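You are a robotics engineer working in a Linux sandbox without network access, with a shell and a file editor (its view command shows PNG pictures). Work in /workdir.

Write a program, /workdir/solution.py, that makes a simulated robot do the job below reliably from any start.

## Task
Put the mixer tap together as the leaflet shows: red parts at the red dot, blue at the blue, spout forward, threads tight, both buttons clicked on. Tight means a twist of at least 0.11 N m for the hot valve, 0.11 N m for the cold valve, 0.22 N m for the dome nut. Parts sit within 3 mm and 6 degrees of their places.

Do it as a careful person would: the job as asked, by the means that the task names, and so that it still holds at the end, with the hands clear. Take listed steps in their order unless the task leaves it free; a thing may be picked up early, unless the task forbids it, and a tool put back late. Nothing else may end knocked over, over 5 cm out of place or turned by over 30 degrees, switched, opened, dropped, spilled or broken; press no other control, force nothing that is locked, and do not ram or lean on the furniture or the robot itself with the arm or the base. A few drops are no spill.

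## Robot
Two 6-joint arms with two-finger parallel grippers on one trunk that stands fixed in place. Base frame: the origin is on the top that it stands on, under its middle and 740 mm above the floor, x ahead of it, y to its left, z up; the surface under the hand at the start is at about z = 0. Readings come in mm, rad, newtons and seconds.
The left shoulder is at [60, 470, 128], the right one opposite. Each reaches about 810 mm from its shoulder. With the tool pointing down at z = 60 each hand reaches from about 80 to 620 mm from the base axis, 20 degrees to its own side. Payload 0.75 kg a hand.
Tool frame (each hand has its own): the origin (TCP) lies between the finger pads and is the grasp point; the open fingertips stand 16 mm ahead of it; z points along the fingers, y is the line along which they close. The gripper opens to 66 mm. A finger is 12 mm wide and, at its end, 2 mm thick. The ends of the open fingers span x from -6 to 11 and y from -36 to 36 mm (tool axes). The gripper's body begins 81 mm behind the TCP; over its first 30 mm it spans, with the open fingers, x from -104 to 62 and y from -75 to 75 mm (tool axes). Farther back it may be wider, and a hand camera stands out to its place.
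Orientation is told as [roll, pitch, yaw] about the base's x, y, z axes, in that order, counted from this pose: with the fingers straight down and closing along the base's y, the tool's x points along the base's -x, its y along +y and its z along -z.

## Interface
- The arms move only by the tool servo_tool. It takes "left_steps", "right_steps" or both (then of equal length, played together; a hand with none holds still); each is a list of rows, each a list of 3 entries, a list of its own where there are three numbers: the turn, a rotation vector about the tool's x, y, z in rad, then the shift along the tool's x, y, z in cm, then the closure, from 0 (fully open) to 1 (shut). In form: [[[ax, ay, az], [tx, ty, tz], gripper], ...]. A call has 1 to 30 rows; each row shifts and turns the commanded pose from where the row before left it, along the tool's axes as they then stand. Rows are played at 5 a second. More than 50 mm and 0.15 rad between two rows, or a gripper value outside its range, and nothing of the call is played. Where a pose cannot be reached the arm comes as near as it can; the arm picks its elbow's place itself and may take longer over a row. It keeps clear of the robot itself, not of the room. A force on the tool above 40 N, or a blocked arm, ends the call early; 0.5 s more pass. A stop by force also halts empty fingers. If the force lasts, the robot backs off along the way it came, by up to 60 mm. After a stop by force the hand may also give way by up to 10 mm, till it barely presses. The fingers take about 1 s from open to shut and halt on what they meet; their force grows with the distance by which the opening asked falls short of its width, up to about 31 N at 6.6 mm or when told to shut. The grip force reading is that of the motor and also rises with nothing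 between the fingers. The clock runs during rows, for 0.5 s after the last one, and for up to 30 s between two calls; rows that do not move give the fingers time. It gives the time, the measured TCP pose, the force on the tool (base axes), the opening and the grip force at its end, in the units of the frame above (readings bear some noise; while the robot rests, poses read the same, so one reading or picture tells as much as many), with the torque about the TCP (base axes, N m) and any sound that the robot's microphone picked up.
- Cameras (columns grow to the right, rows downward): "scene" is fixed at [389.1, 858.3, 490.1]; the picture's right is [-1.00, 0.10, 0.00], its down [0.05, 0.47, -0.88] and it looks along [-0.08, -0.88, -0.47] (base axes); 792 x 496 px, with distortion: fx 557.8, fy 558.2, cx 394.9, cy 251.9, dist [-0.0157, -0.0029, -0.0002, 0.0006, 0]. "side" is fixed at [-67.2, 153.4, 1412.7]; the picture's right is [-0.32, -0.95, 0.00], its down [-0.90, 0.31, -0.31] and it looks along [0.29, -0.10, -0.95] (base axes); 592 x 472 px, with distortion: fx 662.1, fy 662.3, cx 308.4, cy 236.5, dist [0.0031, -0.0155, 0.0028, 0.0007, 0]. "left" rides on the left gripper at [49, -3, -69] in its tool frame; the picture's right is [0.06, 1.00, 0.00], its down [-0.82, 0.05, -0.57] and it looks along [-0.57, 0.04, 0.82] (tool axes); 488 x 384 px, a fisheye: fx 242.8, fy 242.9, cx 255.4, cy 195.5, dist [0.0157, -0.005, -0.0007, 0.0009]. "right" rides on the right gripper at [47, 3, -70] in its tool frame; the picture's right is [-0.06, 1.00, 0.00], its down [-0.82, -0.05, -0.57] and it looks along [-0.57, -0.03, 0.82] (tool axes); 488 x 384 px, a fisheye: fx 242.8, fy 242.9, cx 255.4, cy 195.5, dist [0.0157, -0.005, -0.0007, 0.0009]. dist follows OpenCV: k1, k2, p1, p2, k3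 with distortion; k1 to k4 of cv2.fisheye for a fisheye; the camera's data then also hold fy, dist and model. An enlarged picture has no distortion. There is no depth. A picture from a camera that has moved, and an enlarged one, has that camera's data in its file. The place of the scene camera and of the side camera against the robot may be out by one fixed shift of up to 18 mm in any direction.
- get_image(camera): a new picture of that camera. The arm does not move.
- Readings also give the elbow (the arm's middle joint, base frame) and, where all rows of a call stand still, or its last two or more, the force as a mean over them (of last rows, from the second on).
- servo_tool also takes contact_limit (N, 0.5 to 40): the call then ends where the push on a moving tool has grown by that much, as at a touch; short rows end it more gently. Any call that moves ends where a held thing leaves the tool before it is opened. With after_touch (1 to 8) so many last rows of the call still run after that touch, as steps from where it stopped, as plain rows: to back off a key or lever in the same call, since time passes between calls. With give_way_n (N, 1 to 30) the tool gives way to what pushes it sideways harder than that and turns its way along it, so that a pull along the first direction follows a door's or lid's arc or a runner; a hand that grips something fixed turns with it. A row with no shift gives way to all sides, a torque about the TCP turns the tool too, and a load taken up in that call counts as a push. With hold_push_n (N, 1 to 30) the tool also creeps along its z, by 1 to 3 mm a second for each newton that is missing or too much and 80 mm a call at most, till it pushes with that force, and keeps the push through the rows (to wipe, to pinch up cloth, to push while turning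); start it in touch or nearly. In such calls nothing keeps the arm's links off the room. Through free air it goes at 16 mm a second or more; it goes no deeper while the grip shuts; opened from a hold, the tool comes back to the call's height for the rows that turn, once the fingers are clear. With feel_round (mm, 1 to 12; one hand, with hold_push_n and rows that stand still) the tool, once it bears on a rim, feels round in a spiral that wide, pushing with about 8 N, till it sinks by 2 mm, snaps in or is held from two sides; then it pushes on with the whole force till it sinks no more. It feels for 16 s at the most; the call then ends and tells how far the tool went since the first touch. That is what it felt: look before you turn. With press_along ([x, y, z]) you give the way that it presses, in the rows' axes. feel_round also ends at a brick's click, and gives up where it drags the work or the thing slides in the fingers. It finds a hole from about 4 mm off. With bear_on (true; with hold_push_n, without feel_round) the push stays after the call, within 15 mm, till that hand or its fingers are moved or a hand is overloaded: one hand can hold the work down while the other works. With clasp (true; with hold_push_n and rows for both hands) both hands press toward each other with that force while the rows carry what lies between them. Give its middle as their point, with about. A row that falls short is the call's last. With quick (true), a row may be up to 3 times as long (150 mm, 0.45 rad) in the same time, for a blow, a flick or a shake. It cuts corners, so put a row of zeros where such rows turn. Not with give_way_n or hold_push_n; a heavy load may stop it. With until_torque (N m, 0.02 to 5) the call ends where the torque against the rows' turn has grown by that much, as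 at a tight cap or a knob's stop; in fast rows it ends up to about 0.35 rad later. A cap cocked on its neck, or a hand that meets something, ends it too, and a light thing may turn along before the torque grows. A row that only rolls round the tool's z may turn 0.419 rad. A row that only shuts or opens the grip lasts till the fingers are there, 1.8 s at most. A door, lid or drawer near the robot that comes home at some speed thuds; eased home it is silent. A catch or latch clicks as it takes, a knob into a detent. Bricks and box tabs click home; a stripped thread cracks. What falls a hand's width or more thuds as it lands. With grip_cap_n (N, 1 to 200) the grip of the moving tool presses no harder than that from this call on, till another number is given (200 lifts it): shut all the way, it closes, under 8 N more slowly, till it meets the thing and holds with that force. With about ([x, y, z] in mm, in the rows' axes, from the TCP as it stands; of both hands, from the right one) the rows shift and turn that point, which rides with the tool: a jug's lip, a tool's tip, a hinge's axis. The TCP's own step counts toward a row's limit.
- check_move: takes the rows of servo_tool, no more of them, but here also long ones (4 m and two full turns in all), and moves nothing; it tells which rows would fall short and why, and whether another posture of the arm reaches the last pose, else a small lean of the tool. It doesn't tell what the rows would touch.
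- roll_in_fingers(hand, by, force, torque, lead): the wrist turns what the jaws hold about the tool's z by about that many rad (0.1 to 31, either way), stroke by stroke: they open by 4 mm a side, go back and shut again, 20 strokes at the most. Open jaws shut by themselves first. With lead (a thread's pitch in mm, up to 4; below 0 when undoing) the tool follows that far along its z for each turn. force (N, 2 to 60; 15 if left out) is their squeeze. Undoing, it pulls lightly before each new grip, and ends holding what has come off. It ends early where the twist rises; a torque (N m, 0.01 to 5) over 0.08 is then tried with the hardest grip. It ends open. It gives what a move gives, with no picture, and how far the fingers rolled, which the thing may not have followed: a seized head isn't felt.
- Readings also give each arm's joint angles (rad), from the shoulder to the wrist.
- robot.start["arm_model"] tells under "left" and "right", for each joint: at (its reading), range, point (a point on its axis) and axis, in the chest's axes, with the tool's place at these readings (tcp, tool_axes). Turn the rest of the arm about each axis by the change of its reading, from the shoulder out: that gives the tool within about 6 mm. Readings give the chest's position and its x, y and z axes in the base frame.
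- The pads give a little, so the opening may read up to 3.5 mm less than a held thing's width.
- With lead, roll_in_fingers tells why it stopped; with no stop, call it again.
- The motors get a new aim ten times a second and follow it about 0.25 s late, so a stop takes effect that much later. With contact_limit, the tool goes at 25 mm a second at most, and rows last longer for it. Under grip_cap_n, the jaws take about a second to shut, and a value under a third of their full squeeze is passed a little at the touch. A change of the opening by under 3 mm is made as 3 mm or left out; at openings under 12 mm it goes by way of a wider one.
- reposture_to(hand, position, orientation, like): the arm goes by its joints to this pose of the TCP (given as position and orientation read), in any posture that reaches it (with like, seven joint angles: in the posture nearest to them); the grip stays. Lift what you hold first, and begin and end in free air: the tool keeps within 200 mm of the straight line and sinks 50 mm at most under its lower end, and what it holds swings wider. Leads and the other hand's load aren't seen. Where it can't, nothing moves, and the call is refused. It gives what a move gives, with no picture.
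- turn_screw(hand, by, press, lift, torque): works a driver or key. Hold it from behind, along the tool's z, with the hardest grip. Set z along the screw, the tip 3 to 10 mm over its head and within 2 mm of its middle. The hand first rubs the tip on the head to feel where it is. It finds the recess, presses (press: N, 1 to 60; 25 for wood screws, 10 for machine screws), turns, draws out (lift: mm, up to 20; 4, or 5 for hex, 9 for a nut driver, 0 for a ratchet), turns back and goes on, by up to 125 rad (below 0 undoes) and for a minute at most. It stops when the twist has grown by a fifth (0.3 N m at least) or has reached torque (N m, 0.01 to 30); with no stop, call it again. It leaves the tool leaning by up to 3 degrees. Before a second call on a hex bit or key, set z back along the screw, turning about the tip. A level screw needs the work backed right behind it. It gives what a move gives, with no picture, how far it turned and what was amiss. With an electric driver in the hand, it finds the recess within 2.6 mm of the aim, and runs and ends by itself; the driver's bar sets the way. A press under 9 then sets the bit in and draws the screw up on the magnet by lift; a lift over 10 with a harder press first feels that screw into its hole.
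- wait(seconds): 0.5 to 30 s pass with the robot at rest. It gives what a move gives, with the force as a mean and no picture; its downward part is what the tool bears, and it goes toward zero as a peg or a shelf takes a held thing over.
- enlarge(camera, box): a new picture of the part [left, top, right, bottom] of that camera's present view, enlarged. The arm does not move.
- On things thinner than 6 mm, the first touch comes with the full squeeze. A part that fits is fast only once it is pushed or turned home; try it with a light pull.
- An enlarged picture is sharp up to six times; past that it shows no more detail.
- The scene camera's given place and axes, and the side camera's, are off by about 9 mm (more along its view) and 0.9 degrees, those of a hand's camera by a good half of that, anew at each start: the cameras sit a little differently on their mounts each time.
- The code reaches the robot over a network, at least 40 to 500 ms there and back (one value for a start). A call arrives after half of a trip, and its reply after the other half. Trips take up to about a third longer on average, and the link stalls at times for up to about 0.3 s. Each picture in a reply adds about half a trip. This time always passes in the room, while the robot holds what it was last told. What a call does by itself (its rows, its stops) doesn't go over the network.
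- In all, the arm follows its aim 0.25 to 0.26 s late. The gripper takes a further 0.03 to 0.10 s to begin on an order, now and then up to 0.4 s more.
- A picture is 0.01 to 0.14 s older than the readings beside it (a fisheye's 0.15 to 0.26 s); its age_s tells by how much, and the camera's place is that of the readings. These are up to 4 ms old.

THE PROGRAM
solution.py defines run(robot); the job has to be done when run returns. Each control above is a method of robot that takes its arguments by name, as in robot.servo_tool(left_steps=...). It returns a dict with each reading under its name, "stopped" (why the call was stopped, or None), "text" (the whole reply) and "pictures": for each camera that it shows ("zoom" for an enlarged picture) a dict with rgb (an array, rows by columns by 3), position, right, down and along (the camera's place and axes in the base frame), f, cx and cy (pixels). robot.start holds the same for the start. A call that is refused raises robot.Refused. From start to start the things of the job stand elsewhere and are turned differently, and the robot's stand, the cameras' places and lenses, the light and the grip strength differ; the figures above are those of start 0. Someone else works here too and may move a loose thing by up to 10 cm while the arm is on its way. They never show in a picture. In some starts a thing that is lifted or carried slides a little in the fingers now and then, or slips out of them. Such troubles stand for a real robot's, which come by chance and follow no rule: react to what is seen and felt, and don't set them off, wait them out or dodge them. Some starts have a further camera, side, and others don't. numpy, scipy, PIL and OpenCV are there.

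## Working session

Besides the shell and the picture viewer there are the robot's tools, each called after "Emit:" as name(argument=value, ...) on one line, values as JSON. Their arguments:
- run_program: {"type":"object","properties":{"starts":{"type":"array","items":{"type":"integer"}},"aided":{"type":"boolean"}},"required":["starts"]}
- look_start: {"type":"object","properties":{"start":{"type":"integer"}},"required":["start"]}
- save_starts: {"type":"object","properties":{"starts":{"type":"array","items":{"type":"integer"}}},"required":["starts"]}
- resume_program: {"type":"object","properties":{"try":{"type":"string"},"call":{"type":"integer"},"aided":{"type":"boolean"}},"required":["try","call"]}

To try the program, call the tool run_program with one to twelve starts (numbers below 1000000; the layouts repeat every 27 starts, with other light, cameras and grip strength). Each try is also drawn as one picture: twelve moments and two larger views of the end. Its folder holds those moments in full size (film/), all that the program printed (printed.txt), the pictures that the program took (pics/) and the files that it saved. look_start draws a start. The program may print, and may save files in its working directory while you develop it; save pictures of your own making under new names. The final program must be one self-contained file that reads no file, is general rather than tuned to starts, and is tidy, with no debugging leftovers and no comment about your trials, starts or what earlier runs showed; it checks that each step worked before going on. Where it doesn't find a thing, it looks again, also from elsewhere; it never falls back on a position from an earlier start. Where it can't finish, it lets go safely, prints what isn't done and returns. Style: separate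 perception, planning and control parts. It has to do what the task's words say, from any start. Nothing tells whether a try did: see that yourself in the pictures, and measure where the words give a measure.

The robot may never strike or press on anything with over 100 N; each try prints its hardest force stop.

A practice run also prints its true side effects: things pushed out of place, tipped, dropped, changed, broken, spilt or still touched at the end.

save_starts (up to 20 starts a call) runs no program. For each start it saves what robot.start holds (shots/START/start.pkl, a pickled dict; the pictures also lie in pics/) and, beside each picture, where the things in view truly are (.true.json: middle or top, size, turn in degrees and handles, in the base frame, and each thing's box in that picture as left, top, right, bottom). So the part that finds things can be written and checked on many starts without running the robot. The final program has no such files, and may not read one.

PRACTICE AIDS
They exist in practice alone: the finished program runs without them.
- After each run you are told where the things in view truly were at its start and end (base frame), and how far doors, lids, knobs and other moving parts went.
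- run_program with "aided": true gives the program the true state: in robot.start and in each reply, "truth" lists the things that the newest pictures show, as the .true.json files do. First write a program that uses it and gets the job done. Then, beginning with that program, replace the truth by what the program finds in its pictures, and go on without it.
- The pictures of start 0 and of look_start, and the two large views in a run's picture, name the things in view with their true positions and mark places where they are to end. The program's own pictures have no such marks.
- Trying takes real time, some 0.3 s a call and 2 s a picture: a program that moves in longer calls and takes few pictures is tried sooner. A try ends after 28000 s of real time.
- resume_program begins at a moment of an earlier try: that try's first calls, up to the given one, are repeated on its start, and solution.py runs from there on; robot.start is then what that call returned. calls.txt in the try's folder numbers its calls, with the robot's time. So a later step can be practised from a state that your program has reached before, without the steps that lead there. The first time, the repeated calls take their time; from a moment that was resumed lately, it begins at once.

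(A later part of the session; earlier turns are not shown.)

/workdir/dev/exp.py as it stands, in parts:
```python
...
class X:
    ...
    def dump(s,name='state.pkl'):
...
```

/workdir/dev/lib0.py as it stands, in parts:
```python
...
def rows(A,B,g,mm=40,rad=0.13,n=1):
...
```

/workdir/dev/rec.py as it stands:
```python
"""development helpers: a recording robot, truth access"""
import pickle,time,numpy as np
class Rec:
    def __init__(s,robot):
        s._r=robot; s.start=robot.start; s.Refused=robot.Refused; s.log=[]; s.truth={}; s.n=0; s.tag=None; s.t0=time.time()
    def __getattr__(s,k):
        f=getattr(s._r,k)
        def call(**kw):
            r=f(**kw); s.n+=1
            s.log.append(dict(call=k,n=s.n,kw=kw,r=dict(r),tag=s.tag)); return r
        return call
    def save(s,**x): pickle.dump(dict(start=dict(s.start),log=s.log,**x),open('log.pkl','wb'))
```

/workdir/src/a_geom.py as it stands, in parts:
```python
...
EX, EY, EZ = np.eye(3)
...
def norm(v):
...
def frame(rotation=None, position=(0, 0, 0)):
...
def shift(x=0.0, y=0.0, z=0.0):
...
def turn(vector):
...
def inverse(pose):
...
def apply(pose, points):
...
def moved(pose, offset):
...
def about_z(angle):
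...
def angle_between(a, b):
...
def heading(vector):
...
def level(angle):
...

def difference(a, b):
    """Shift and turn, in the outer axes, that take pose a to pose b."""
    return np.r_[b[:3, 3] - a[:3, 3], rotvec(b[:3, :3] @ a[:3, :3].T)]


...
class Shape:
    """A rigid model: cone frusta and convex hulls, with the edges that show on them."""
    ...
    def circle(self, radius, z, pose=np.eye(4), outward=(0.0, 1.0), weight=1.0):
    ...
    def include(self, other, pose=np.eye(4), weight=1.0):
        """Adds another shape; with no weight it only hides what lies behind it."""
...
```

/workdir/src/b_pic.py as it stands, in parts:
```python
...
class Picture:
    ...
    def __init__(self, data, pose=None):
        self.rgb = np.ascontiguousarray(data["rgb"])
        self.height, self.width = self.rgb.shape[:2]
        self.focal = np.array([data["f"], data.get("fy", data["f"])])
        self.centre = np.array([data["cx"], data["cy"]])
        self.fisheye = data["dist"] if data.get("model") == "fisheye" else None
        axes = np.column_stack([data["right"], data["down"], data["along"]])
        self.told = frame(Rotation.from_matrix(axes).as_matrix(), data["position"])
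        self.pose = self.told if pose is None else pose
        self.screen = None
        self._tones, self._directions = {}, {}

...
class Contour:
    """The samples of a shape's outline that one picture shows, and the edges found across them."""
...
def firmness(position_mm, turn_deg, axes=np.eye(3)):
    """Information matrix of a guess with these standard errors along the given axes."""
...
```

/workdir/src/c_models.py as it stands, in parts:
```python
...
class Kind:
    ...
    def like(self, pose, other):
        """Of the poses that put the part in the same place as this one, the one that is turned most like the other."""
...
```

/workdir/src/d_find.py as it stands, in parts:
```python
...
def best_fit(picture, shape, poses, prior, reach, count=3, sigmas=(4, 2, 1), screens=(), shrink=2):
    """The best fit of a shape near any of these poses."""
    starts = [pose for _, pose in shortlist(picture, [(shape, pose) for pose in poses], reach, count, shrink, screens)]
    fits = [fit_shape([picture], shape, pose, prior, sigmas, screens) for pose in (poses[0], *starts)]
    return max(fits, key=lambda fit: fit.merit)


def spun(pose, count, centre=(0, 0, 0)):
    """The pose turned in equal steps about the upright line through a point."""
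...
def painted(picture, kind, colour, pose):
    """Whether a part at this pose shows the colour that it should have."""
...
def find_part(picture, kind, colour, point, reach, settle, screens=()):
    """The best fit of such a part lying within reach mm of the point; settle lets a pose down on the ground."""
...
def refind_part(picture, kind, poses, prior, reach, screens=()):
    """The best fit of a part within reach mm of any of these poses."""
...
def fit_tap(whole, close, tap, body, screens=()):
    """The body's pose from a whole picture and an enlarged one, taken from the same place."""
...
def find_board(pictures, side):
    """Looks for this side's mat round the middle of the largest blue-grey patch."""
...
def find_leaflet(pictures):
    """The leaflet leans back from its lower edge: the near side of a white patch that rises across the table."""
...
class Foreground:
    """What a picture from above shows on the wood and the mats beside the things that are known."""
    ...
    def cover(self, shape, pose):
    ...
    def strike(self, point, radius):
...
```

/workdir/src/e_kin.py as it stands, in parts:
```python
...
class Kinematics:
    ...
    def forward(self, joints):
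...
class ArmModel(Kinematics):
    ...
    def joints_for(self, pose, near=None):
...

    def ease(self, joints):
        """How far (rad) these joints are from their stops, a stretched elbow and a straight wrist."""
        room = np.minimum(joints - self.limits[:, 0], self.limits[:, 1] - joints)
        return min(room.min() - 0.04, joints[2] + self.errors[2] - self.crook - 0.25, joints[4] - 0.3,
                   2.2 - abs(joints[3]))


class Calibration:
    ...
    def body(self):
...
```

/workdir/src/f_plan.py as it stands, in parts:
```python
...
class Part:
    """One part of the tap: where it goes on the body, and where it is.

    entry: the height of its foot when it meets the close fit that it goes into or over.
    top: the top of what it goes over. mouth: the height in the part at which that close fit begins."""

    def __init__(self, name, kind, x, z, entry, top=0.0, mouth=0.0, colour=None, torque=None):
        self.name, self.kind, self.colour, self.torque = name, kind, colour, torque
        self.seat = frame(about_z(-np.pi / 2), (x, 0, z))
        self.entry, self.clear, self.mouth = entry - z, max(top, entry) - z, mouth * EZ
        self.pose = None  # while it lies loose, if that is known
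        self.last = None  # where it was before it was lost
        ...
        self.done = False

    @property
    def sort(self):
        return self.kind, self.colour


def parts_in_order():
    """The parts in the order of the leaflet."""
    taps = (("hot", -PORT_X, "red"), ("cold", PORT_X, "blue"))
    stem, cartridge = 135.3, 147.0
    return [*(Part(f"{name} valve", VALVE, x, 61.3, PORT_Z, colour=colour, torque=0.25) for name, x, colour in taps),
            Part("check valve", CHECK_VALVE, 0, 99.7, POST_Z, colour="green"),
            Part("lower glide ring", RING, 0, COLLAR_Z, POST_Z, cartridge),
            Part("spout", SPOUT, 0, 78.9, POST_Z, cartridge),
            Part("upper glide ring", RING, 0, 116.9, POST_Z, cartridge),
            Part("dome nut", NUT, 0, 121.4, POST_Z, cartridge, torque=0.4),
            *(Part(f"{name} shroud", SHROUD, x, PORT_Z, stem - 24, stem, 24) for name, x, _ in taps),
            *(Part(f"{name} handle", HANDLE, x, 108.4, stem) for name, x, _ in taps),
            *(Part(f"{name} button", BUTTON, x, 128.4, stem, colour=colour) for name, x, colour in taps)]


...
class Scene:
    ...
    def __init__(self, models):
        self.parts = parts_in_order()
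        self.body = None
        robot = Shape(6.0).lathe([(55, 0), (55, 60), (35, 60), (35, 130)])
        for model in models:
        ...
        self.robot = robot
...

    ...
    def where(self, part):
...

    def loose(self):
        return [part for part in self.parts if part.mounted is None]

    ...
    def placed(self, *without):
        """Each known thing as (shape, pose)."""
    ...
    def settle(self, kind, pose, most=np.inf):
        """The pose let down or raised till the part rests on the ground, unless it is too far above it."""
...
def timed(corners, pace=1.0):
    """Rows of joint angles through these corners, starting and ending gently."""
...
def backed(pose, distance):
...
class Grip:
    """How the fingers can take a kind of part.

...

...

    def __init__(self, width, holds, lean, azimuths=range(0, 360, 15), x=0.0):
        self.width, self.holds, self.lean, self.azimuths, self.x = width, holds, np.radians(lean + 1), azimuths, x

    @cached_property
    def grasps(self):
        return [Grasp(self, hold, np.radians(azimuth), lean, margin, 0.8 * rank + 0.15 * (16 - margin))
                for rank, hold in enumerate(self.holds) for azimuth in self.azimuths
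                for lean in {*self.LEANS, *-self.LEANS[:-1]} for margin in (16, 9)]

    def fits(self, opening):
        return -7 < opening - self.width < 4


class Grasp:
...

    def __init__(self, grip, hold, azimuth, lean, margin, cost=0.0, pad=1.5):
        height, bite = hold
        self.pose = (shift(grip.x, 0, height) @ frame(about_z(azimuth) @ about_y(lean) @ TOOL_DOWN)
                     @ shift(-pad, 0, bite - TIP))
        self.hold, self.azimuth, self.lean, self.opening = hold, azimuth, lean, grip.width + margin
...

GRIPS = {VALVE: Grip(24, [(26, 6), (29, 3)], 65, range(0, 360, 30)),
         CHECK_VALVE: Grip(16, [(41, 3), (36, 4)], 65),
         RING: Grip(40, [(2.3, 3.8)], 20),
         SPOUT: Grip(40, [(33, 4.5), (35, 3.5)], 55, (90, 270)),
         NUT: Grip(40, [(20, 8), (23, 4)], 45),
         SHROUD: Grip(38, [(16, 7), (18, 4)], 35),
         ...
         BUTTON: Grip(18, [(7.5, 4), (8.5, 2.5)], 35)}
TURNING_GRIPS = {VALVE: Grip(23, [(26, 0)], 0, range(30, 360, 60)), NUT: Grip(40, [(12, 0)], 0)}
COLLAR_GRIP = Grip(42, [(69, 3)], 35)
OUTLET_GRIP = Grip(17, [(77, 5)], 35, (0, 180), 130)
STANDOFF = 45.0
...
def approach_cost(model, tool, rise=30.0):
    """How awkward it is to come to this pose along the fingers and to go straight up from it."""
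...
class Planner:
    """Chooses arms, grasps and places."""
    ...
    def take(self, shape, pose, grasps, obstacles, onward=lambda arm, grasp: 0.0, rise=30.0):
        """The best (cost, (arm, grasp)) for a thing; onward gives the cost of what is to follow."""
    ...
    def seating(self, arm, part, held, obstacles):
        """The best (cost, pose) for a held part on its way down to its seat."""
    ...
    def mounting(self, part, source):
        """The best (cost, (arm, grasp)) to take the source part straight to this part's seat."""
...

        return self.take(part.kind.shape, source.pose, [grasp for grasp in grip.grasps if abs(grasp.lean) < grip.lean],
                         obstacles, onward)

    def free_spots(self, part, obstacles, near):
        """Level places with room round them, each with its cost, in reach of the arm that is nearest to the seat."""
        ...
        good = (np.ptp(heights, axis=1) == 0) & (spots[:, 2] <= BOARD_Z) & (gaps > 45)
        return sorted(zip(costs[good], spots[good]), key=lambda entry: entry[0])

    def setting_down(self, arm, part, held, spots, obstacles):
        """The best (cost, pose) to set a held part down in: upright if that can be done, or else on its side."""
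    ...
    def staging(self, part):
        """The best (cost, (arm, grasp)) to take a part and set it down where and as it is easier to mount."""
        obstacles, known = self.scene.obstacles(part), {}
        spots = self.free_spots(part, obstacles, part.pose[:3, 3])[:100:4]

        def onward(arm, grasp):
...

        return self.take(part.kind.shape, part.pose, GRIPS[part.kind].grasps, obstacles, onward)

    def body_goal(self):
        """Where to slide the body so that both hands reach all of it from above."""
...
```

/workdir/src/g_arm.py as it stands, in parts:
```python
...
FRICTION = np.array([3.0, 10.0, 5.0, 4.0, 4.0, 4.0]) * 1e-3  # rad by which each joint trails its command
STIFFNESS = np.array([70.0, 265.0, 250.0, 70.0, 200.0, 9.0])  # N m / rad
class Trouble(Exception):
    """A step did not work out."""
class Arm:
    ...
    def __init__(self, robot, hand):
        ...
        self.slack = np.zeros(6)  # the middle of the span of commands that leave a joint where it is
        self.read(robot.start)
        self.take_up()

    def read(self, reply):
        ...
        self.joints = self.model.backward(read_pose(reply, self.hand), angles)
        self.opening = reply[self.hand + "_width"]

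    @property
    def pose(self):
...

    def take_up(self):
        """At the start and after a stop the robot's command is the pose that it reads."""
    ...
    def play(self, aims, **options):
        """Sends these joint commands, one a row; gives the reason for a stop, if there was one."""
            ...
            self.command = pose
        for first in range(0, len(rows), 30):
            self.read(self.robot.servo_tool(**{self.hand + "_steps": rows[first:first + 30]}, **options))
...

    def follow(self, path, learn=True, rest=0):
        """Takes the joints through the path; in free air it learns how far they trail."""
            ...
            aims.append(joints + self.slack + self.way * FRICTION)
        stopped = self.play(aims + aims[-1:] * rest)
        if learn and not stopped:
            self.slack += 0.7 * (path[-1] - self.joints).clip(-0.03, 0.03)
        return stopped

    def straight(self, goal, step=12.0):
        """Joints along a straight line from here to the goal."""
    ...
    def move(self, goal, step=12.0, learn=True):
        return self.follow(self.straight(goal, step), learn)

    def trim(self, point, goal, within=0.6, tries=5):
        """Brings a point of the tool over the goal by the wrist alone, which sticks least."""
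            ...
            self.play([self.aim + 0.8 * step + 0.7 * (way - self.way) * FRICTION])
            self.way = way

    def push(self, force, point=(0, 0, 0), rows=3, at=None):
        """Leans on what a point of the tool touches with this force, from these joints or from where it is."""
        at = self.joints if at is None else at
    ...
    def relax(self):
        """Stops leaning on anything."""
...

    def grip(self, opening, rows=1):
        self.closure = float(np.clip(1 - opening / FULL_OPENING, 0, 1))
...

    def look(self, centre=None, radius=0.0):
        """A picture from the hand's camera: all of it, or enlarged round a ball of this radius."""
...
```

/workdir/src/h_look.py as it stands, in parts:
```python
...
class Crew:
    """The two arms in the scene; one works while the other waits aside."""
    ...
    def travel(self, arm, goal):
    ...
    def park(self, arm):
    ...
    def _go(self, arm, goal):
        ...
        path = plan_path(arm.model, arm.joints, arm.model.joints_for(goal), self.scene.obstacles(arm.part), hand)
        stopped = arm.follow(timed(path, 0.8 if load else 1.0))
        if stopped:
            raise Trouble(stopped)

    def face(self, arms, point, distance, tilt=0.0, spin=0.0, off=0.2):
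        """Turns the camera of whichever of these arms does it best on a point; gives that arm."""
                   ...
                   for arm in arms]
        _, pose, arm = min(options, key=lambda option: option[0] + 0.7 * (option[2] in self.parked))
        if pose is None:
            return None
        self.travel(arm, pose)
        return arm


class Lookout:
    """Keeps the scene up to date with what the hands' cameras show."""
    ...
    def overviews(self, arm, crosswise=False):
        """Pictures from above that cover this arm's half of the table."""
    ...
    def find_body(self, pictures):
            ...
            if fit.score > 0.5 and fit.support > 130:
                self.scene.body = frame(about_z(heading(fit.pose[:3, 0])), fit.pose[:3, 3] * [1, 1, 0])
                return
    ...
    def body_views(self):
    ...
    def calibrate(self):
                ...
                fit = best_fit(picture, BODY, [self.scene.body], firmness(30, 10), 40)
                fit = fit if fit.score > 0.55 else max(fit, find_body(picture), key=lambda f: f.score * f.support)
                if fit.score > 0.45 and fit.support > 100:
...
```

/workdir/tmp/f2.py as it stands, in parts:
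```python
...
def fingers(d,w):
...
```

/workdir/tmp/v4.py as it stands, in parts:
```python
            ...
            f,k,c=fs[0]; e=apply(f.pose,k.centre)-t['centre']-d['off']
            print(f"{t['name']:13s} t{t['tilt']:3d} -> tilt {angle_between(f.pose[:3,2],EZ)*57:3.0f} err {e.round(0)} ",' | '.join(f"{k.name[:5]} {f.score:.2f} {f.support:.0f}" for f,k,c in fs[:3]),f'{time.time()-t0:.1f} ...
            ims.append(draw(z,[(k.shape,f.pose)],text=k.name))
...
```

```bash
cd /workdir && python - <<'EOF'
p='src/a_geom.py'; s=open(p).read()
s=s.replace('''def difference(a, b):''','''def flat(pose):
    """The pose of a thing that stands on the table, without the errors in its height and tilt."""
    return frame(about_z(heading(pose[:3, 0])), pose[:3, 3] * [1, 1, 0])


def tilt_of(pose):
    return angle_between(pose[:3, 2], EZ)


def difference(a, b):''')
open(p,'w').write(s)

p='src/g_arm.py'; s=open(p).read()
s=s.replace('''        self.opening = reply[self.hand + "_width"]
''','''        self.opening = reply[self.hand + "_width"]
        self.clicks += "click" in str(reply.get("heard"))
''')
s=s.replace('''        self.read(robot.start)
''','''        self.clicks = 0
        self.read(robot.start)
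''')
s=s.replace('''    def take_up(self):''','''    @property
    def load(self):
        """The pose of the held part."""
        return self.pose @ self.held

    @property
    def wrist(self):
        """The last joint's angle, counted the way that tightens a screw."""
        return self.joints[5] * self.model.signs[5]

    @property
    def twist(self):
        """The torque (N m) on what the fingers turn, from how far the last joint trails its command."""
        return ((self.aim - self.joints)[5] * self.model.signs[5] - 2 * FRICTION[5]) * STIFFNESS[5]

    def take_up(self):''')
a=s.index('        for first in range(0, len(rows), 30):'); b=s.index('    def follow(')
s=s[:a]+'''        return self._send(rows, **options)

    def _send(self, rows, **options):
        for first in range(0, len(rows), 30):
            self.read(self.robot.servo_tool(**{self.hand + "_steps": rows[first:first + 30]}, **options))
            if self.reply["stopped"]:
                self.take_up()
                break
        return self.reply["stopped"]

    def roll(self, angle, step=0.4, **options):
        """Turns the last joint alone."""
        count = int(abs(angle) / step) + 1
        self.aim = self.aim + np.eye(6)[5] * angle * self.model.signs[5]
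        self.command = self.command @ turn(EZ * angle)
        return self._send([[[0, 0, angle / count], [0, 0, 0], self.closure]] * count, **options)

'''+s[b:]
s=s.replace('''    def follow(self, path, learn=True, rest=0):''','''    def follow(self, path, learn=True):''')
s=s.replace('''        stopped = self.play(aims + aims[-1:] * rest)
        if learn and not stopped:
            self.slack += 0.7 * (path[-1] - self.joints).clip(-0.03, 0.03)
        return stopped
''','''        stopped = self.play(aims)
        if stopped:
            raise Trouble(stopped)
        if learn:
            self.slack += 0.7 * (path[-1] - self.joints).clip(-0.03, 0.03)
''')
s=s.replace('''        return self.follow(self.straight(goal, step), learn)''','''        self.follow(self.straight(goal, step), learn)''')
s=s.replace('''            self.way = way

''','''            self.way = way
            self.slack = np.where(ease == 1, self.aim - self.joints - way * FRICTION, self.slack)

''')
a=s.index('    def grip(self'); b=s.index('    def look(')
s=s[:a]+'''    def spread(self, opening):
        """Sets the opening that the fingers take during the next move."""
        self.closure = float(np.clip(1 - opening / FULL_OPENING, 0, 1))

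    def grip(self, opening):
        self.spread(opening)
        self._send([[[0, 0, 0], [0, 0, 0], self.closure]])

'''+s[b:]
open(p,'w').write(s)

p='src/h_look.py'; s=open(p).read()
s=s.replace('''        stopped = arm.follow(timed(path, 0.8 if load else 1.0))
        if stopped:
            raise Trouble(stopped)
''','''        arm.follow(timed(path, 0.8 if load else 1.0))
''')
s=s.replace("frame(about_z(heading(fit.pose[:3, 0])), fit.pose[:3, 3] * [1, 1, 0])","flat(fit.pose)").replace("key=lambda f: f.score * f.support","key=lambda fit: fit.merit")
s=s.replace('''        _, pose, arm = min(options''','''        _, pose, arm = min(options''')
s=s.replace('''        self.travel(arm, pose)
        return arm
''','''        arm.spread(FULL_OPENING)
        self.travel(arm, pose)
        return arm
''')
s=s.rstrip()+'''

    def map_table(self, crosswise=False):
        """Finds the mats and the leaflet; gives the pictures."""
        halves = {arm.side: list(self.overviews(arm, crosswise)) for arm in self.crew.arms}
        pictures = halves[1] + halves[-1]
        fits = {BOARDS[side]: find_board(halves[side], side) for side in BOARDS}
        for shape, fit in {**fits, LEAFLET: find_leaflet(pictures)}.items():
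            if fit.score > 0.5:
                self.scene.furniture[shape] = flat(fit.pose)
        return pictures

    def screen(self, without=None):
        return [Shape().include(self.scene.tap(without), self.scene.body, 0)]

    def inspect(self, point, spin=0.0):
        """Takes a close look at a place, and notes the part that lies there."""
        arm = self.crew.face(self.crew.arms, point, 250, 0.3, spin)
        if arm is None:
            return None
        close, loose, sightings = arm.look(point, 60), self.scene.loose(), []
        screens = self.screen() if norm((point - self.scene.body[:3, 3])[:2]) < 230 else ()
        for kind, colour in dict.fromkeys(part.sort for part in loose):
            alike = [part for part in loose if part.sort == (kind, colour)]
            if kind is SPOUT and alike[0].pose is not None:
                continue
            picture, reach = (arm.look(), 40) if kind is SPOUT else (close, 28)
            fit = find_part(picture, kind, colour, point, reach, self.scene.settle, screens)
            if fit.score > kind.sure and fit.support > 1.5 * kind.size + 35:
                sightings.append((fit, alike))
        if not sightings:
            return None
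        fit, alike = max(sightings, key=lambda sighting: sighting[0].merit)
        part = min(alike, key=lambda part: 25 if part.pose is None else norm((part.pose - fit.pose)[:3, 3]))
        part.pose = fit.pose
        return part

    def examine(self, pictures, wanted, point, spin=0.0, most=30):
        """Inspects what stands out in these pictures, beginning near the point, till the wanted parts are found."""
        mats = [self.scene.furniture[board] for board in BOARDS.values() if board in self.scene.furniture]
        foregrounds = [Foreground(picture, mats, self.scene.placed(*BOARDS.values())) for picture in pictures]
        for _ in range(most):
            spots = [spot for foreground in foregrounds for spot in foreground.spots()]
            if not spots or all(part.pose is not None for part in wanted):
                return
            point = max(spots, key=lambda spot: min(spot[0], 0.4) - norm(spot[1] - point) / 2000
                        - 0.5 * (abs(spot[1][1]) > 560))[1]
            part = self.inspect(point, spin)
            for foreground in foregrounds:
                foreground.strike(point, 16)
                if part:
                    foreground.cover(part.kind.shape, part.pose)

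    def survey(self):
        self.examine(self.map_table(), self.scene.parts, np.array([400.0, -300.0, 0.0]))

    def locate(self, part):
        """Looks for a part, ever farther afield, till it is found."""
        for _ in self._searches(part):
            if part.pose is not None:
                return
        raise Trouble(f"the {part.name} is not to be found")

    def _searches(self, part):
        yield
        last = self.scene.body[:3, 3] if part.last is None else part.last
        if norm((last - self.scene.seat(part)[:3, 3])[:2]) < 40:
            arm = self.crew.face(self.crew.arms, self.scene.seat(part)[:3, 3], 220, 0.5)
            yield arm and self.on_tap(arm, part)
        for spin in (0.0, 1.5):
            point = np.array([*last[:2], 0.0])
            arm = self.crew.face(self.crew.arms, point, 370, 0.0, spin, 0.3)
            yield arm and self.examine([arm.look()], [part], point, spin, 5)
        yield self.examine(self.map_table(True), [part], last, 1.5, 12)
        places = apply(self.scene.body, [(x, y, 50) for x in (-115, -58, 0, 58, 115) for y in (-45, 0, 45)])
        for point in sorted(places, key=lambda point: norm(point - last)):
            yield self.inspect(point)
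        for other in self.scene.loose():
            other.pose = None
        yield self.examine(self.map_table(), self.scene.loose(), last, -0.8)

    def see(self, arm, part):
        """A close look at a loose part that the hand has come to."""
        kind, before = part.kind, part.pose
        picture = arm.look() if kind is SPOUT else arm.look(apply(before, kind.centre), kind.size + 20)
        fit = refind_part(picture, kind, [before], firmness((6, 6, 2.5), 8), 16, self.screen())
        if fit.score < kind.sure - 0.08 or not painted(picture, kind, part.colour, fit.pose):
            part.pose, part.last = None, before[:3, 3]
            raise Trouble(f"the {part.name} is not where it was")
        part.pose = kind.like(fit.pose, before)

    def tap(self, arm, centre, radius, hiding=None, pose=None):
        """Finds the body anew from where the hand is, which takes out the arm's own errors there."""
        whole, close = arm.look(), arm.look(centre, radius)
        screens = [] if pose is None else [Shape().include(hiding.kind.shape, pose, 0)]
        fit = fit_tap(whole, close, self.scene.tap(hiding), self.scene.body, screens)
        if fit.score < 0.4:
            self.scene.lost = True
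            raise Trouble("the tap body is not where it was")
        self.scene.body = fit.pose
        return whole, close

    def in_hand(self, arm, picture):
        """How the part sits in the fingers: it may have slid, or swung about the line between them."""
        kind, tool = arm.part.kind, arm.pose
        pads = shift(1.5, 0, TIP - 4)
        poses = [tool @ pads @ turn(EY * swing) @ inverse(pads) @ arm.held for swing in (0, 0.2, -0.2, 0.45, -0.45)]
        fit = refind_part(picture, kind, poses, firmness((3, 1.5, 3), (2.5, 8, 4), tool), 7, self.screen())
        if fit.score < kind.sure - 0.15:
            raise Trouble(f"the {arm.part.name} is not to be seen in the fingers")
        arm.held = kind.like(inverse(tool) @ fit.pose, arm.held)

    def over_tap(self, arm):
        """Where the held part and the tap are, one against the other."""
        whole, close = self.tap(arm, apply(arm.load, EZ * 8), 58, arm.part, arm.load)
        self.in_hand(arm, whole if arm.part.kind is SPOUT else close)

    def on_tap(self, arm, part):
        """Looks for a part that has been let go, anywhere on the way to its seat."""
        kind, seat = part.kind, self.scene.seat(part)
        expected = self.scene.where(part)
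        spin = 0.0 if expected is None else heading((inverse(seat) @ expected)[:3, 0])
        whole, close = self.tap(arm, apply(seat, EZ * (part.clear / 3 + kind.centre[2])), 50 + part.clear / 3, part, expected)
        seat = self.scene.seat(part)
        turns = {VALVE: (0, 0.35, -0.35), SPOUT: (0, 0.15, -0.15)}.get(kind, (0,))
        poses = [seat @ frame(about_z(spin + by), EZ * z) for z in np.arange(0, part.clear + 3, 3) for by in turns]
        poses += [seat @ shift(z=part.entry) @ turn(0.3 * level(k * np.pi / 3)) @ turn(EZ * spin) for k in range(6)]
        fit = refind_part(whole if kind is SPOUT else close, kind, poses, firmness((1, 1, 3), (3, 3, 10)), 2, self.screen(part))
        part.mounted, part.last = None, seat[:3, 3]
        part.pose = fit.pose if fit.score > kind.sure - 0.1 and fit.support > 30 else None

    def turned(self, arm, part):
        """A quick look at a threaded part between the open fingers."""
        picture = arm.look(apply(part.pose, part.kind.centre), part.kind.size + 12)
        poses = [part.pose @ turn(EZ * by) for by in ((0, 0.35, -0.35) if part.kind.folds else (0,))]
        fit = refind_part(picture, part.kind, poses, firmness(3, (1, 1, 10)), 5, self.screen())
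        if fit.score > 0.4:
            part.pose = fit.pose
'''
open(p,'w').write(s)

p='src/f_plan.py'; s=open(p).read()
s=s.replace("""        self.body = None
""","""        self.body, self.lost = None, False
""")
s=s.replace("""    def __init__(self, name, kind, x, z, entry, top=0.0, mouth=0.0, colour=None, torque=None):
        self.name, self.kind, self.colour, self.torque = name, kind, colour, torque
""","""    def __init__(self, name, kind, x, z, entry, top=0.0, mouth=0.0, colour=None, torque=None, force=2.0):
        self.name, self.kind, self.colour, self.torque, self.force = name, kind, colour, torque, force
""")
s=s.replace("stem - 24, stem, 24)","stem - 24, stem, 24, force=5)").replace("HANDLE, x, 108.4, stem)","HANDLE, x, 108.4, stem, force=12)").replace("128.4, stem, colour=colour)","128.4, stem, colour=colour, force=26)")
s=s.replace('''    def loose(self):''','''    def lie(self, part, pose):
        """A pose as seen from the part's seat."""
        return inverse(self.seat(part)) @ pose

    def loose(self):''')
s=s.replace('''    def __init__(self, width, holds, lean, azimuths=range(0, 360, 15), x=0.0):
        self.width, self.holds, self.lean, self.azimuths, self.x = width, holds, np.radians(lean + 1), azimuths, x
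''','''    def __init__(self, width, holds, lean, azimuths=range(0, 360, 15), x=0.0, pad=1.5):
        self.width, self.holds, self.lean, self.azimuths = width, holds, np.radians(lean + 1), azimuths
        self.x, self.pad = x, pad
''')
s=s.replace('''    def fits(self, opening):''','''    @cached_property
    def from_above(self):
        return [grasp for grasp in self.grasps if abs(grasp.lean) < self.lean]

    def fits(self, opening):''')
s=s.replace("margin, cost=0.0, pad=1.5):","margin, cost):").replace("shift(-pad, 0, bite - TIP)","shift(-grip.pad, 0, bite - TIP)")
s=s.replace("range(30, 360, 60)), NUT: Grip(40, [(12, 0)], 0)}","range(30, 360, 60), pad=0), NUT: Grip(40, [(12, 0)], 0, pad=0)}")
s=s.replace('''        return self.take(part.kind.shape, source.pose, [grasp for grasp in grip.grasps if abs(grasp.lean) < grip.lean],
                         obstacles, onward)''','''        return self.take(part.kind.shape, self.scene.settle(part.kind, source.pose, 4), grip.from_above, obstacles, onward)''')
s=s.replace("return self.take(part.kind.shape, part.pose, GRIPS[part.kind].grasps, obstacles, onward)","pose = self.scene.settle(part.kind, part.pose, 4)\n        return self.take(part.kind.shape, pose, GRIPS[part.kind].grasps, obstacles, onward)")
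s=s.replace("""        spots = self.free_spots(part, obstacles, part.pose[:3, 3])[:100:4]
""","""        spots = self.free_spots(part, obstacles, part.pose[:3, 3])
""").replace("return sorted(zip(costs[good], spots[good]), key=lambda entry: entry[0])","return sorted(zip(costs[good], spots[good]), key=lambda entry: entry[0])[:100:4]")
open(p,'w').write(s)
EOF
cat > src/i_job.py <<'EOF'
# ======================================================================================
# Control: the job
# ======================================================================================


class Fitter:
    """Puts the tap together, checking each step and trying it again if it did not work."""

    ATTEMPTS = 8
    PECKS = [np.zeros(3), np.zeros(3), *(1.4 * level(k * 2.1 + k // 3) for k in range(6))]
    WRIST_BACK, WRIST_ON = -2.45, 2.7

    def __init__(self, robot):
        self.troubles = (Trouble, robot.Refused)
        self.crew = Crew(robot)
        self.scene, self.eyes = self.crew.scene, Lookout(self.crew)
        self.planner = Planner(self.scene, self.crew.arms)

    def run(self):
        try:
            self.persist(self.eyes.calibrate)
            self.persist(self.eyes.survey)
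            self.persist(self.draw_in)
            for part in self.scene.parts:
                self.persist(self.install, part)
                if part.kind is NUT:
                    self.persist(self.aim_spout)
            self.persist(self.aim_spout)
        except self.troubles as trouble:
            print(f"Giving up: {trouble}")
        self.stand_clear()
        left = [part.name for part in self.scene.parts if not part.done]
        print("Not done: " + ", ".join(left) if left else "The tap is put together.")

    def persist(self, step, *arguments):
        for attempt in range(self.ATTEMPTS):
            try:
                if attempt:
                    self.recover()
                return step(*arguments)
            except self.troubles as trouble:
                if attempt == self.ATTEMPTS - 1:
                    raise
                print(f"Trying again: {trouble}")

    def recover(self):
        """Notes what has been dropped, and takes the hands off the work."""
        for arm in self.crew.arms:
            if arm in self.crew.parked:
                continue
            arm.relax()
            if arm.part and not GRIPS[arm.part.kind].fits(arm.opening):
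                arm.part.last, arm.part = arm.load[:3, 3], None
            if arm.part:
                self.lift(arm)
            elif arm.pose[2, 3] < 185:
                arm.grip(arm.opening + 10 if arm.closure == 1 else arm.opening)
                arm.move(backed(arm.pose, STANDOFF))
        if self.scene.lost and not self.holder():
            self.eyes.find_body(self.eyes.body_views())
        elif self.scene.lost:
            self.set_down(self.holder())
            self.eyes.find_body(self.eyes.body_views())

    def stand_clear(self):
        for step in (self.recover, lambda: self.holder() and self.set_down(self.holder()),
                     *(lambda arm=arm: self.crew.park(arm) for arm in self.crew.arms)):
            try:
                step()
            except self.troubles as trouble:
                print(f"While standing clear: {trouble}")

    def holder(self):
        return next((arm for arm in self.crew.arms if arm.part), None)

    # ---- taking and letting go

    def approach(self, arm, tool, grasp, standoff=STANDOFF):
        arm.spread(grasp.opening)
        self.crew.travel(arm, backed(tool, standoff))

    def close_on(self, arm, tool, grip):
        arm.move(backed(tool, 18))
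        arm.trim(EZ * 18, tool[:3, 3], 0.8, 3)
        arm.move(tool, 8, learn=False)
        short = (tool - arm.pose)[:3, 3] @ tool[:3, 2]
        if short > 1.2:
            arm.move(backed(tool, -short), 8, learn=False)
        arm.grip(0)
        if not grip.fits(arm.opening):
            raise Trouble("the fingers did not close on it")

    def let_go(self, arm, grip, distance=STANDOFF):
        arm.relax()
        if arm.part:
            arm.part.pose, arm.part = arm.load, None
        arm.grip(grip.width + 12)
        arm.move(backed(arm.pose, distance), 10)

    def lift(self, arm):
        """Raises the held part off the ground, or off the tap."""
        lie = self.scene.lie(arm.part, arm.load)
        rise = arm.part.clear + 12 - lie[2, 3] if norm(lie[:2, 3]) < 25 else min(35, 110 - arm.load[2, 3])
        if rise > 0:
            arm.move(moved(arm.pose, EZ * rise), 8)

    def pick(self, arm, part, grasp):
        planned = self.scene.settle(part.kind, part.pose, 4)
        self.approach(arm, planned @ grasp.pose, grasp)
        self.eyes.see(arm, part)
        pose = self.scene.settle(part.kind, part.pose, 4)
        change = difference(planned, pose)
        if norm(change[:3]) > 10 or norm(change[3:]) > 0.2:
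            raise Trouble(f"the {part.name} lies otherwise than was planned for")
        self.close_on(arm, (moved(part.pose, EZ * (pose - part.pose)[2, 3] / 2)) @ grasp.pose, GRIPS[part.kind])
        arm.part, arm.held, part.pose = part, inverse(arm.pose) @ part.pose, None
        arm.held[1, 3] -= apply(arm.held, EZ * grasp.hold[0])[1]
        self.lift(arm)

    def set_down(self, arm):
        part, obstacles = arm.part, self.scene.obstacles(arm.part)
        spots = self.planner.free_spots(part, obstacles, arm.load[:3, 3])
        _, pose = self.planner.setting_down(arm, part, arm.held, spots, obstacles)
        if pose is None:
            raise Trouble(f"there is no room to set the {part.name} down")
        self.crew.travel(arm, moved(pose @ inverse(arm.held), EZ * 30))
        self.eyes.in_hand(arm, arm.look() if part.kind is SPOUT else arm.look(apply(arm.load, part.kind.centre), 50))
        arm.move(moved(pose @ inverse(arm.held), EZ * 8), 8)
        arm.move(moved(pose @ inverse(arm.held), EZ * -4), 4, learn=False)
        self.let_go(arm, GRIPS[part.kind])

    def fetch(self, part):
        """Takes the part, or one like it, in a grip that can mount it; sets it down otherwise first if none can."""
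        for _ in range(4):
            alike = [other for other in self.scene.loose() if other.sort == part.sort and other.pose is not None]
            if not alike:
                self.eyes.locate(part)
                alike = [part]
            on_tap = part.pose is not None and norm(self.scene.lie(part, part.pose)[:2, 3]) < 25
            (cost, choice), source = min(((self.planner.mounting(part, other), other) for other in ([part] if on_tap else alike)),
                                         key=lambda option: option[0][0])
            part.pose, source.pose = source.pose, part.pose
            part.last, source.last = source.last, part.last
            staged_cost, staged = self.planner.staging(part) if cost > 10 else (np.inf, None)
            if cost < staged_cost + 3:
                self.pick(choice[0], part, choice[1])
                return choice[0]
            if staged is None:
                break
            self.pick(staged[0], part, staged[1])
            self.set_down(staged[0])
            self.eyes.see(staged[0], part)
        part.pose, part.last = None, part.pose[:3, 3]
        raise Trouble(f"no hand can take the {part.name} to its place")

    # ---- mounting

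    def draw_in(self):
        """Slides the bare body to where both hands reach it well."""
        goal = self.planner.body_goal()
        if goal is self.scene.body:
            return
        _, choice = self.planner.take(BODY, self.scene.body, COLLAR_GRIP.from_above, self.scene.obstacles(BODY),
                                      lambda arm, grasp: approach_cost(arm.model, goal @ grasp.pose, 85), 85)
        if choice is None:
            return
        arm, grasp = choice
        self.approach(arm, self.scene.body @ grasp.pose, grasp, 85)
        self.eyes.tap(arm, apply(self.scene.body, EZ * 90), 60)
        self.close_on(arm, self.scene.body @ grasp.pose, COLLAR_GRIP)
        held, way = inverse(arm.pose) @ self.scene.body, (goal - self.scene.body)[:3, 3] * [1, 1, 0]
        tool = moved(arm.pose, way)
        self.scene.lost = True
        arm.move(tool, 8, learn=False)
        arm.move(moved(tool, (tool - arm.pose)[:3, 3].clip(-25, 25) * [1, 1, 0]), 6, learn=False)
        arm.relax()
        self.scene.body, self.scene.lost = flat(arm.pose @ held), False
        self.let_go(arm, COLLAR_GRIP, 85)
        self.eyes.tap(arm, apply(self.scene.body, EZ * 90), 60)

    def install(self, part):
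        if self.holder() or part.pose is None or not self.started(part):
            arm = self.holder() or self.fetch(part)
            self.offer(arm, part)
            self.eyes.on_tap(arm, part)
        if part.torque and self.started(part):
            self.eyes.on_tap(self.screw(part), part)
        if part.pose is None:
            raise Trouble(f"the {part.name} is not on the tap")
        lie = self.scene.lie(part, part.pose)
        if lie[2, 3] > 2.2 or norm(lie[:2, 3]) > 2.5 or tilt_of(lie) > 0.1:
            raise Trouble(f"the {part.name} is not in its seat")
        part.mounted, part.pose, part.done = part.seat @ frame(about_z(heading(lie[:3, 0]))), None, True

    def started(self, part):
        """Whether a threaded part stands on its thread."""
        if not part.torque or part.pose is None:
            return False
        lie = self.scene.lie(part, part.pose)
        return lie[2, 3] < part.entry - 2 and norm(lie[:2, 3]) < 4 and tilt_of(lie) < 0.15

    def offer(self, arm, part):
        """Brings the held part over its seat, finds the way in, lets it down and lets go."""
        _, pose = self.planner.seating(arm, part, arm.held, self.scene.obstacles(part))
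        if pose is None:
            self.set_down(arm)
            raise Trouble(f"the {part.name} has to be taken otherwise")
        spin = frame(self.scene.lie(part, pose))

        def at(height):
            return self.scene.seat(part) @ shift(z=height) @ spin @ inverse(arm.held)

        self.crew.travel(arm, at(part.clear + 20))
        self.eyes.over_tap(arm)
        for offset in self.PECKS:
            arm.move(at(part.clear + 6), 8)
            if part.clear > part.entry:
                arm.move(at(part.entry + 5), 6)
            self.eyes.over_tap(arm)
            seat = self.scene.seat(part)
            arm.trim(apply(arm.held, part.mouth), apply(seat, part.mouth + EZ * part.entry) + offset)
            depth = self.scene.lie(part, arm.load)[2, 3] - part.entry + 11
            arm.move(moved(arm.pose, -depth * seat[:3, 2]), 3, learn=False)
            self.eyes.in_hand(arm, arm.look() if part.kind is SPOUT else arm.look(apply(arm.load, EZ * 12), 45))
            lie = self.scene.lie(part, arm.load)
            if lie[2, 3] < part.entry - 3.5 and tilt_of(lie) < 0.15:
                break
        else:
            raise Trouble(f"the {part.name} does not go on")
        if lie[2, 3] > 4:
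            arm.move(at(4 if part.torque else -1), 5, learn=False)
        self.press(arm, part)
        self.let_go(arm, GRIPS[part.kind], max(STANDOFF, part.clear + 5))

    def press(self, arm, part):
        for force in np.arange(min(4, part.force), part.force + 1, 4):
            clicks = arm.clicks
            stopped = arm.push(-EZ * force, arm.held[:3, 3])
            if stopped or arm.clicks > clicks:
                break

    def screw(self, part):
        """Turns a part home from above, stroke by stroke, till its twist is reached; gives the arm."""
        grip, seat = TURNING_GRIPS[part.kind], self.scene.seat(part)
        lie = self.scene.lie(part, part.pose)
        part.pose = seat @ frame(about_z(heading(lie[:3, 0])), EZ * lie[2, 3])
        _, choice = self.planner.take(part.kind.shape, part.pose, grip.from_above, self.scene.obstacles(part), rise=55)
        if choice is None:
            raise Trouble(f"no hand reaches the {part.name} from above")
        arm, grasp = choice

        def start():
            tools = [part.pose @ grasp.pose for grasp in grip.from_above]
            return min(tools, key=lambda tool: abs(arm.model.wrist_for(tool) - self.WRIST_BACK))

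        self.approach(arm, start(), grasp, 55)
        self.eyes.turned(arm, part)
        arm.move(backed(start(), 8))
        for stroke in range(10):
            arm.roll(arm.model.wrist_for(start()) - arm.wrist)
            self.eyes.turned(arm, part)
            tool = start()
            arm.move(tool, 8)
            arm.trim(np.zeros(3), tool[:3, 3])
            arm.grip(0)
            if not grip.fits(arm.opening):
                raise Trouble(f"the fingers did not close on the {part.name}")
            held = inverse(arm.pose) @ part.pose
            arm.push(-2 * EZ)
            far = self.scene.lie(part, part.pose)[2, 3] > 4.5
            tight = (arm.roll(self.WRIST_ON - arm.wrist, 0.3 if far else 0.1, until_torque=part.torque / 2)
                     and self.tighten(arm, part.torque))
            part.pose = arm.pose @ held
            arm.relax()
            arm.grip(grip.width + 14)
            if tight:
                arm.move(backed(arm.pose, 55))
                return arm
        raise Trouble(f"the {part.name} does not come tight")

    def tighten(self, arm, torque):
        for _ in range(16):
            if arm.wrist > 3.0 or arm.roll(0.03):
                break
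            if arm.twist > torque:
                return True
        return False

    def aim_spout(self):
        """Swings the spout by its outlet till it points forward."""
        spout = next(part for part in self.scene.parts if part.kind is SPOUT)
        spout.done = False
        for _ in range(4):
            error = self.eyes.spout_heading(spout)
            if abs(error) < 0.045:
                spout.done = True
                return
            pose = self.scene.where(spout)
            _, choice = self.planner.take(SPOUT.shape, pose, OUTLET_GRIP.from_above, self.scene.obstacles(spout),
                                          lambda arm, grasp: approach_cost(arm.model, self.scene.seat(spout) @ grasp.pose))
            if choice is None:
                raise Trouble("no hand reaches the spout")
            arm, grasp = choice
            self.approach(arm, pose @ grasp.pose, grasp)
            self.close_on(arm, pose @ grasp.pose, OUTLET_GRIP)
            held = inverse(arm.pose) @ pose
            steps = int(abs(error) / 0.04) + 1
            for k in range(steps):
                arm.move(pose @ turn(-EZ * error * (k + 1) / steps) @ inverse(held), 4, learn=False)
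            self.let_go(arm, OUTLET_GRIP)
        raise Trouble("the spout does not stay forward")


def run(robot):
    Fitter(robot).run()
EOF
python - <<'EOF'
p='/workdir/src/h_look.py'; s=open(p).read()
s=s.rstrip()+'''

    def spout_heading(self, spout):
        """How far the mounted spout is swung from forward."""
        middle = apply(self.scene.where(spout), (60, 0, 30))
        for spin in (0.0, 1.2, -1.2):
            arm = self.crew.face(self.crew.arms, middle, 230, 0.0, spin, 0.1)
            if arm is None:
                continue
            whole, _ = self.tap(arm, middle, 120, spout, self.scene.where(spout))
            poses = [self.scene.where(spout), *spun(self.scene.seat(spout), 72, self.scene.body[:3, 3])]
            fit = refind_part(whole, SPOUT, poses, firmness(0.7, (1, 1, 10)), 2, self.screen(spout))
            if fit.score > 0.35:
                error = heading(self.scene.lie(spout, fit.pose)[:3, 0])
                spout.mounted = spout.seat @ turn(EZ * error)
                return error
        raise Trouble("the spout is not to be seen")
'''
s=s.replace("""                self.scene.body = flat(fit.pose)
""","""                self.scene.body, self.scene.lost = flat(fit.pose), False
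""")
open(p,'w').write(s)
p='/workdir/src/e_kin.py'; s=open(p).read()
s=s.replace('''    def ease(self, joints):''','''    def wrist_for(self, pose):
        """The last joint's angle at this pose, counted the way that tightens a screw."""
        return self.joints_for(pose)[5] * self.signs[5]

    def ease(self, joints):''')
open(p,'w').write(s)
EOF
```

```text
(no output)
```

```bash
cd /workdir && df -h /workdir | tail -1 && cat > dev/logger.py <<'EOF'


# ---------------------------------------------------------------- development logging
import os, time, pickle, traceback, copy
np.set_printoptions(precision=1, suppress=True, linewidth=200)
class _Rec:
    def __init__(s, robot):
        s._r, s.start, s.Refused, s.n, s.t, s.t0, s.calls = robot, robot.start, robot.Refused, 0, 0, time.time(), []
    def __getattr__(s, k):
        f = getattr(s._r, k)
        def call(**kw):
            try: r = f(**kw)
            except s.Refused as e:
                _log('REFUSED', k, e); raise
            s.n += 1; s.t = r.get('time_s', s.t)
            if k == 'servo_tool': s.calls.append((s.n, kw, {a: b for a, b in r.items() if a not in ('pictures', 'truth', 'text')}))
            if r.get('heard'): _log('HEARD', r['heard'])
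            if r.get('stopped'): _log('STOPPED', r['stopped'][:100])
            for p in r.get('pictures', {}).values(): p['n'] = s.n
            return r
        return call
_R = None; _F = None; _FITS = []
def _log(*a):
    with open('log.txt', 'a') as f: print(f'[{_R.n} {_R.t:.0f}s]', *a, file=f)
def print(*a, _p=print, **k):
    _p(*a, **k)
    if not k: _log('PRINT', *a)
def _d6(a, b): return difference(a, b) * [1, 1, 1, 57.3, 57.3, 57.3]
def _shot(pic, shape, fit, name, screens=()):
    im = np.ascontiguousarray(pic.rgb[:, :, ::-1]); c = Contour(pic, shape, fit.pose, screens)
    for u in c.pixels: cv2.circle(im, (int(u[0] * 16), int(u[1] * 16)), 9, (0, 255, 0), -1, cv2.LINE_AA, 4)
    cv2.putText(im, f'{pic.n} {name} {fit.score:.2f}', (3, 18), 0, 0.6, (0, 255, 255), 2)
    os.makedirs('fits', exist_ok=True); cv2.imwrite(f'fits/{pic.n:04d}_{name.replace(" ", "_")}.jpg', im, [1, 85])
def _bare(p):
    q = dict(p.__dict__); q['rgb'] = None; q['_tones'] = {}; q['_directions'] = {}; q['screen'] = q['screen'] and q['screen'].__dict__; return q
def _wrap(owner, name):
    def deco(f):
        old = getattr(owner, name) if owner else globals()[name]
        new = lambda *a, **k: f(old, *a, **k)
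        setattr(owner, name, new) if owner else globals().__setitem__(name, new)
    return deco
@_wrap(Picture, '__init__')
def _(old, s, data, *a): old(s, data, *a); s.n = data.get('n', 0)
@_wrap(None, 'refind_part')
def _(old, pic, kind, poses, prior, reach, screens=(), *a, **k):
    f = old(pic, kind, poses, prior, reach, screens, *a, **k); _shot(pic, kind.shape, f, kind.name, screens)
    _FITS.append(('refind', _bare(pic), kind.name, poses, prior, reach, [x.__dict__ for x in screens], f.pose))
    _log('   fit', kind.name, f'{f.score:.2f} {f.support:.0f}', _d6(poses[0], f.pose)); return f
_SEEN = []
@_wrap(None, 'find_part')
def _(old, pic, kind, colour, point, *a):
    f = old(pic, kind, colour, point, *a); _SEEN.append((f, kind, pic, colour, point)); return f
@_wrap(Lookout, 'inspect')
def _(old, s, point, *a):
    _SEEN.clear(); p = old(s, point, *a); _SEEN.sort(key=lambda x: -x[0].merit)
    _log('inspect', point, '->', p and (p.name, p.pose[:3, 3], round(tilt_of(p.pose) * 57)), [f'{x[1].name} {x[0].score:.2f} {x[0].support:.0f}' for x in _SEEN[:3]])
    x = next((x for x in _SEEN if p and x[1] is p.kind), _SEEN and _SEEN[0])
    if x: _shot(x[2], x[1].shape, x[0], ('' if p else 'NO ') + x[1].name); _FITS.append(('find', _bare(x[2]), x[1].name, x[3], x[4], x[0].pose))
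    return p
@_wrap(None, 'fit_tap')
def _(old, whole, close, tap, body, screens=()):
    f = old(whole, close, tap, body, screens); _shot(close, tap, f, 'tap', screens)
    _FITS.append(('tap', _bare(whole), _bare(close), tap.__dict__, body, [x.__dict__ for x in screens], f.pose))
    _log('   tap', f'{f.score:.2f} {f.support:.0f}', _d6(body, f.pose), 'at', f.pose[:3, 3]); return f
def _state(a):
    s = f"{a.hand[0]} w{a.opening} F{a.reply[a.hand + '_force']}"
    if a.part:
        L = _F.scene.lie(a.part, a.load); s += f' lie {L[:3, 3]} tilt {tilt_of(L) * 57:.1f} yaw {heading(L[:3, 0]) * 57:.0f}'
    return s
for _n in ('in_hand',):
    @_wrap(Lookout, _n)
    def _(old, s, arm, *a): old(s, arm, *a); _log('  in hand', _state(arm))
@_wrap(Lookout, 'on_tap')
def _(old, s, arm, p):
    old(s, arm, p); L = None if p.pose is None else s.scene.lie(p, p.pose)
    _log('  on tap', p.name, L is not None and f'{L[:3, 3]} tilt {tilt_of(L) * 57:.1f} yaw {heading(L[:3, 0]) * 57:.0f}')
@_wrap(Lookout, 'spout_heading')
def _(old, s, p): r = old(s, p); _log('  spout heading', round(r * 57.3, 1)); return r
@_wrap(Arm, 'push')
def _(old, a, force, *x, **k):
    r = old(a, force, *x, **k)
    if norm(force): _log('  push', norm(force), _state(a))
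    return r
@_wrap(Arm, 'trim')
def _(old, a, point, goal, *x): old(a, point, goal, *x); _log('  trim', (goal - apply(a.pose, point))[:2], _state(a))
@_wrap(Arm, 'grip')
def _(old, a, w): old(a, w); _log('  grip', round(w), _state(a))
@_wrap(Arm, 'roll')
def _(old, a, angle, *x, **k):
    r = old(a, angle, *x, **k)
    if k or abs(angle) < 0.1: _log(f"  roll {angle:.2f} wrist {a.wrist:.2f} twist {a.twist:.2f} T {-np.dot(a.reply[a.hand + '_ft_torque'], a.pose[:3, 2]):.2f} z {a.pose[2, 3]:.1f} w {a.opening}")
    return r
@_wrap(Fitter, 'close_on')
def _(old, s, arm, tool, grip): old(s, arm, tool, grip); _log('  closed off by', _d6(tool, arm.pose))
@_wrap(Fitter, 'pick')
def _(old, s, arm, p, g):
    _log(' pick', p.name, arm.hand, 'at', p.pose[:3, 3], 'tilt', round(tilt_of(p.pose) * 57), 'hold', g.hold, 'lean', round(g.lean * 57.3), 'open', g.opening); old(s, arm, p, g)
for _n in ('draw_in', 'install', 'set_down', 'screw', 'aim_spout', 'recover', 'offer'):
    @_wrap(Fitter, _n)
    def _(old, s, *a, n=_n):
        _log('=====' if n == 'install' else '==', n, *[getattr(x, 'name', '') for x in a], f'real {time.time() - _R.t0:.0f}'); return old(s, *a)
@_wrap(Lookout, 'locate')
def _(old, s, p): _log('== locate', p.name, p.last); return old(s, p)
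def run(robot):
    global _R, _F
    _R = _Rec(robot); _F = Fitter(_R)
    try:
        #HOOK
        _F.run()
    except Exception: print(traceback.format_exc()[-900:])
    pickle.dump(dict(fits=_FITS, calls=_R.calls, errors=[a.model.errors for a in _F.crew.arms], body=_F.scene.body), open('log.pkl', 'wb'))
    print(f'calls {_R.n} real {time.time() - _R.t0:.0f} s')
EOF
cat > build.py <<'EOF'
import glob,sys,ast
parts=[open(f).read().strip('\n') for f in sorted(glob.glob('/workdir/src/*.py'))]
s='\n\n\n'.join(parts)+'\n'
if len(sys.argv)>1:
    d=open('/workdir/dev/logger.py').read()
    if len(sys.argv)>2: d=d.replace('#HOOK',open(sys.argv[2]).read().strip().replace('\n','\n        '))
    s+=d
ast.parse(s); open('/workdir/solution.py','w').write(s); print(s.count('\n'),'lines')
EOF
python build.py dev && python -c "
import solution" && python -m pyflakes solution.py 2>&1 | head
```

```text
/dev/vda        252G  2.8G   79G   4% /
2352 lines
python3.13: No module named pyflakes
```

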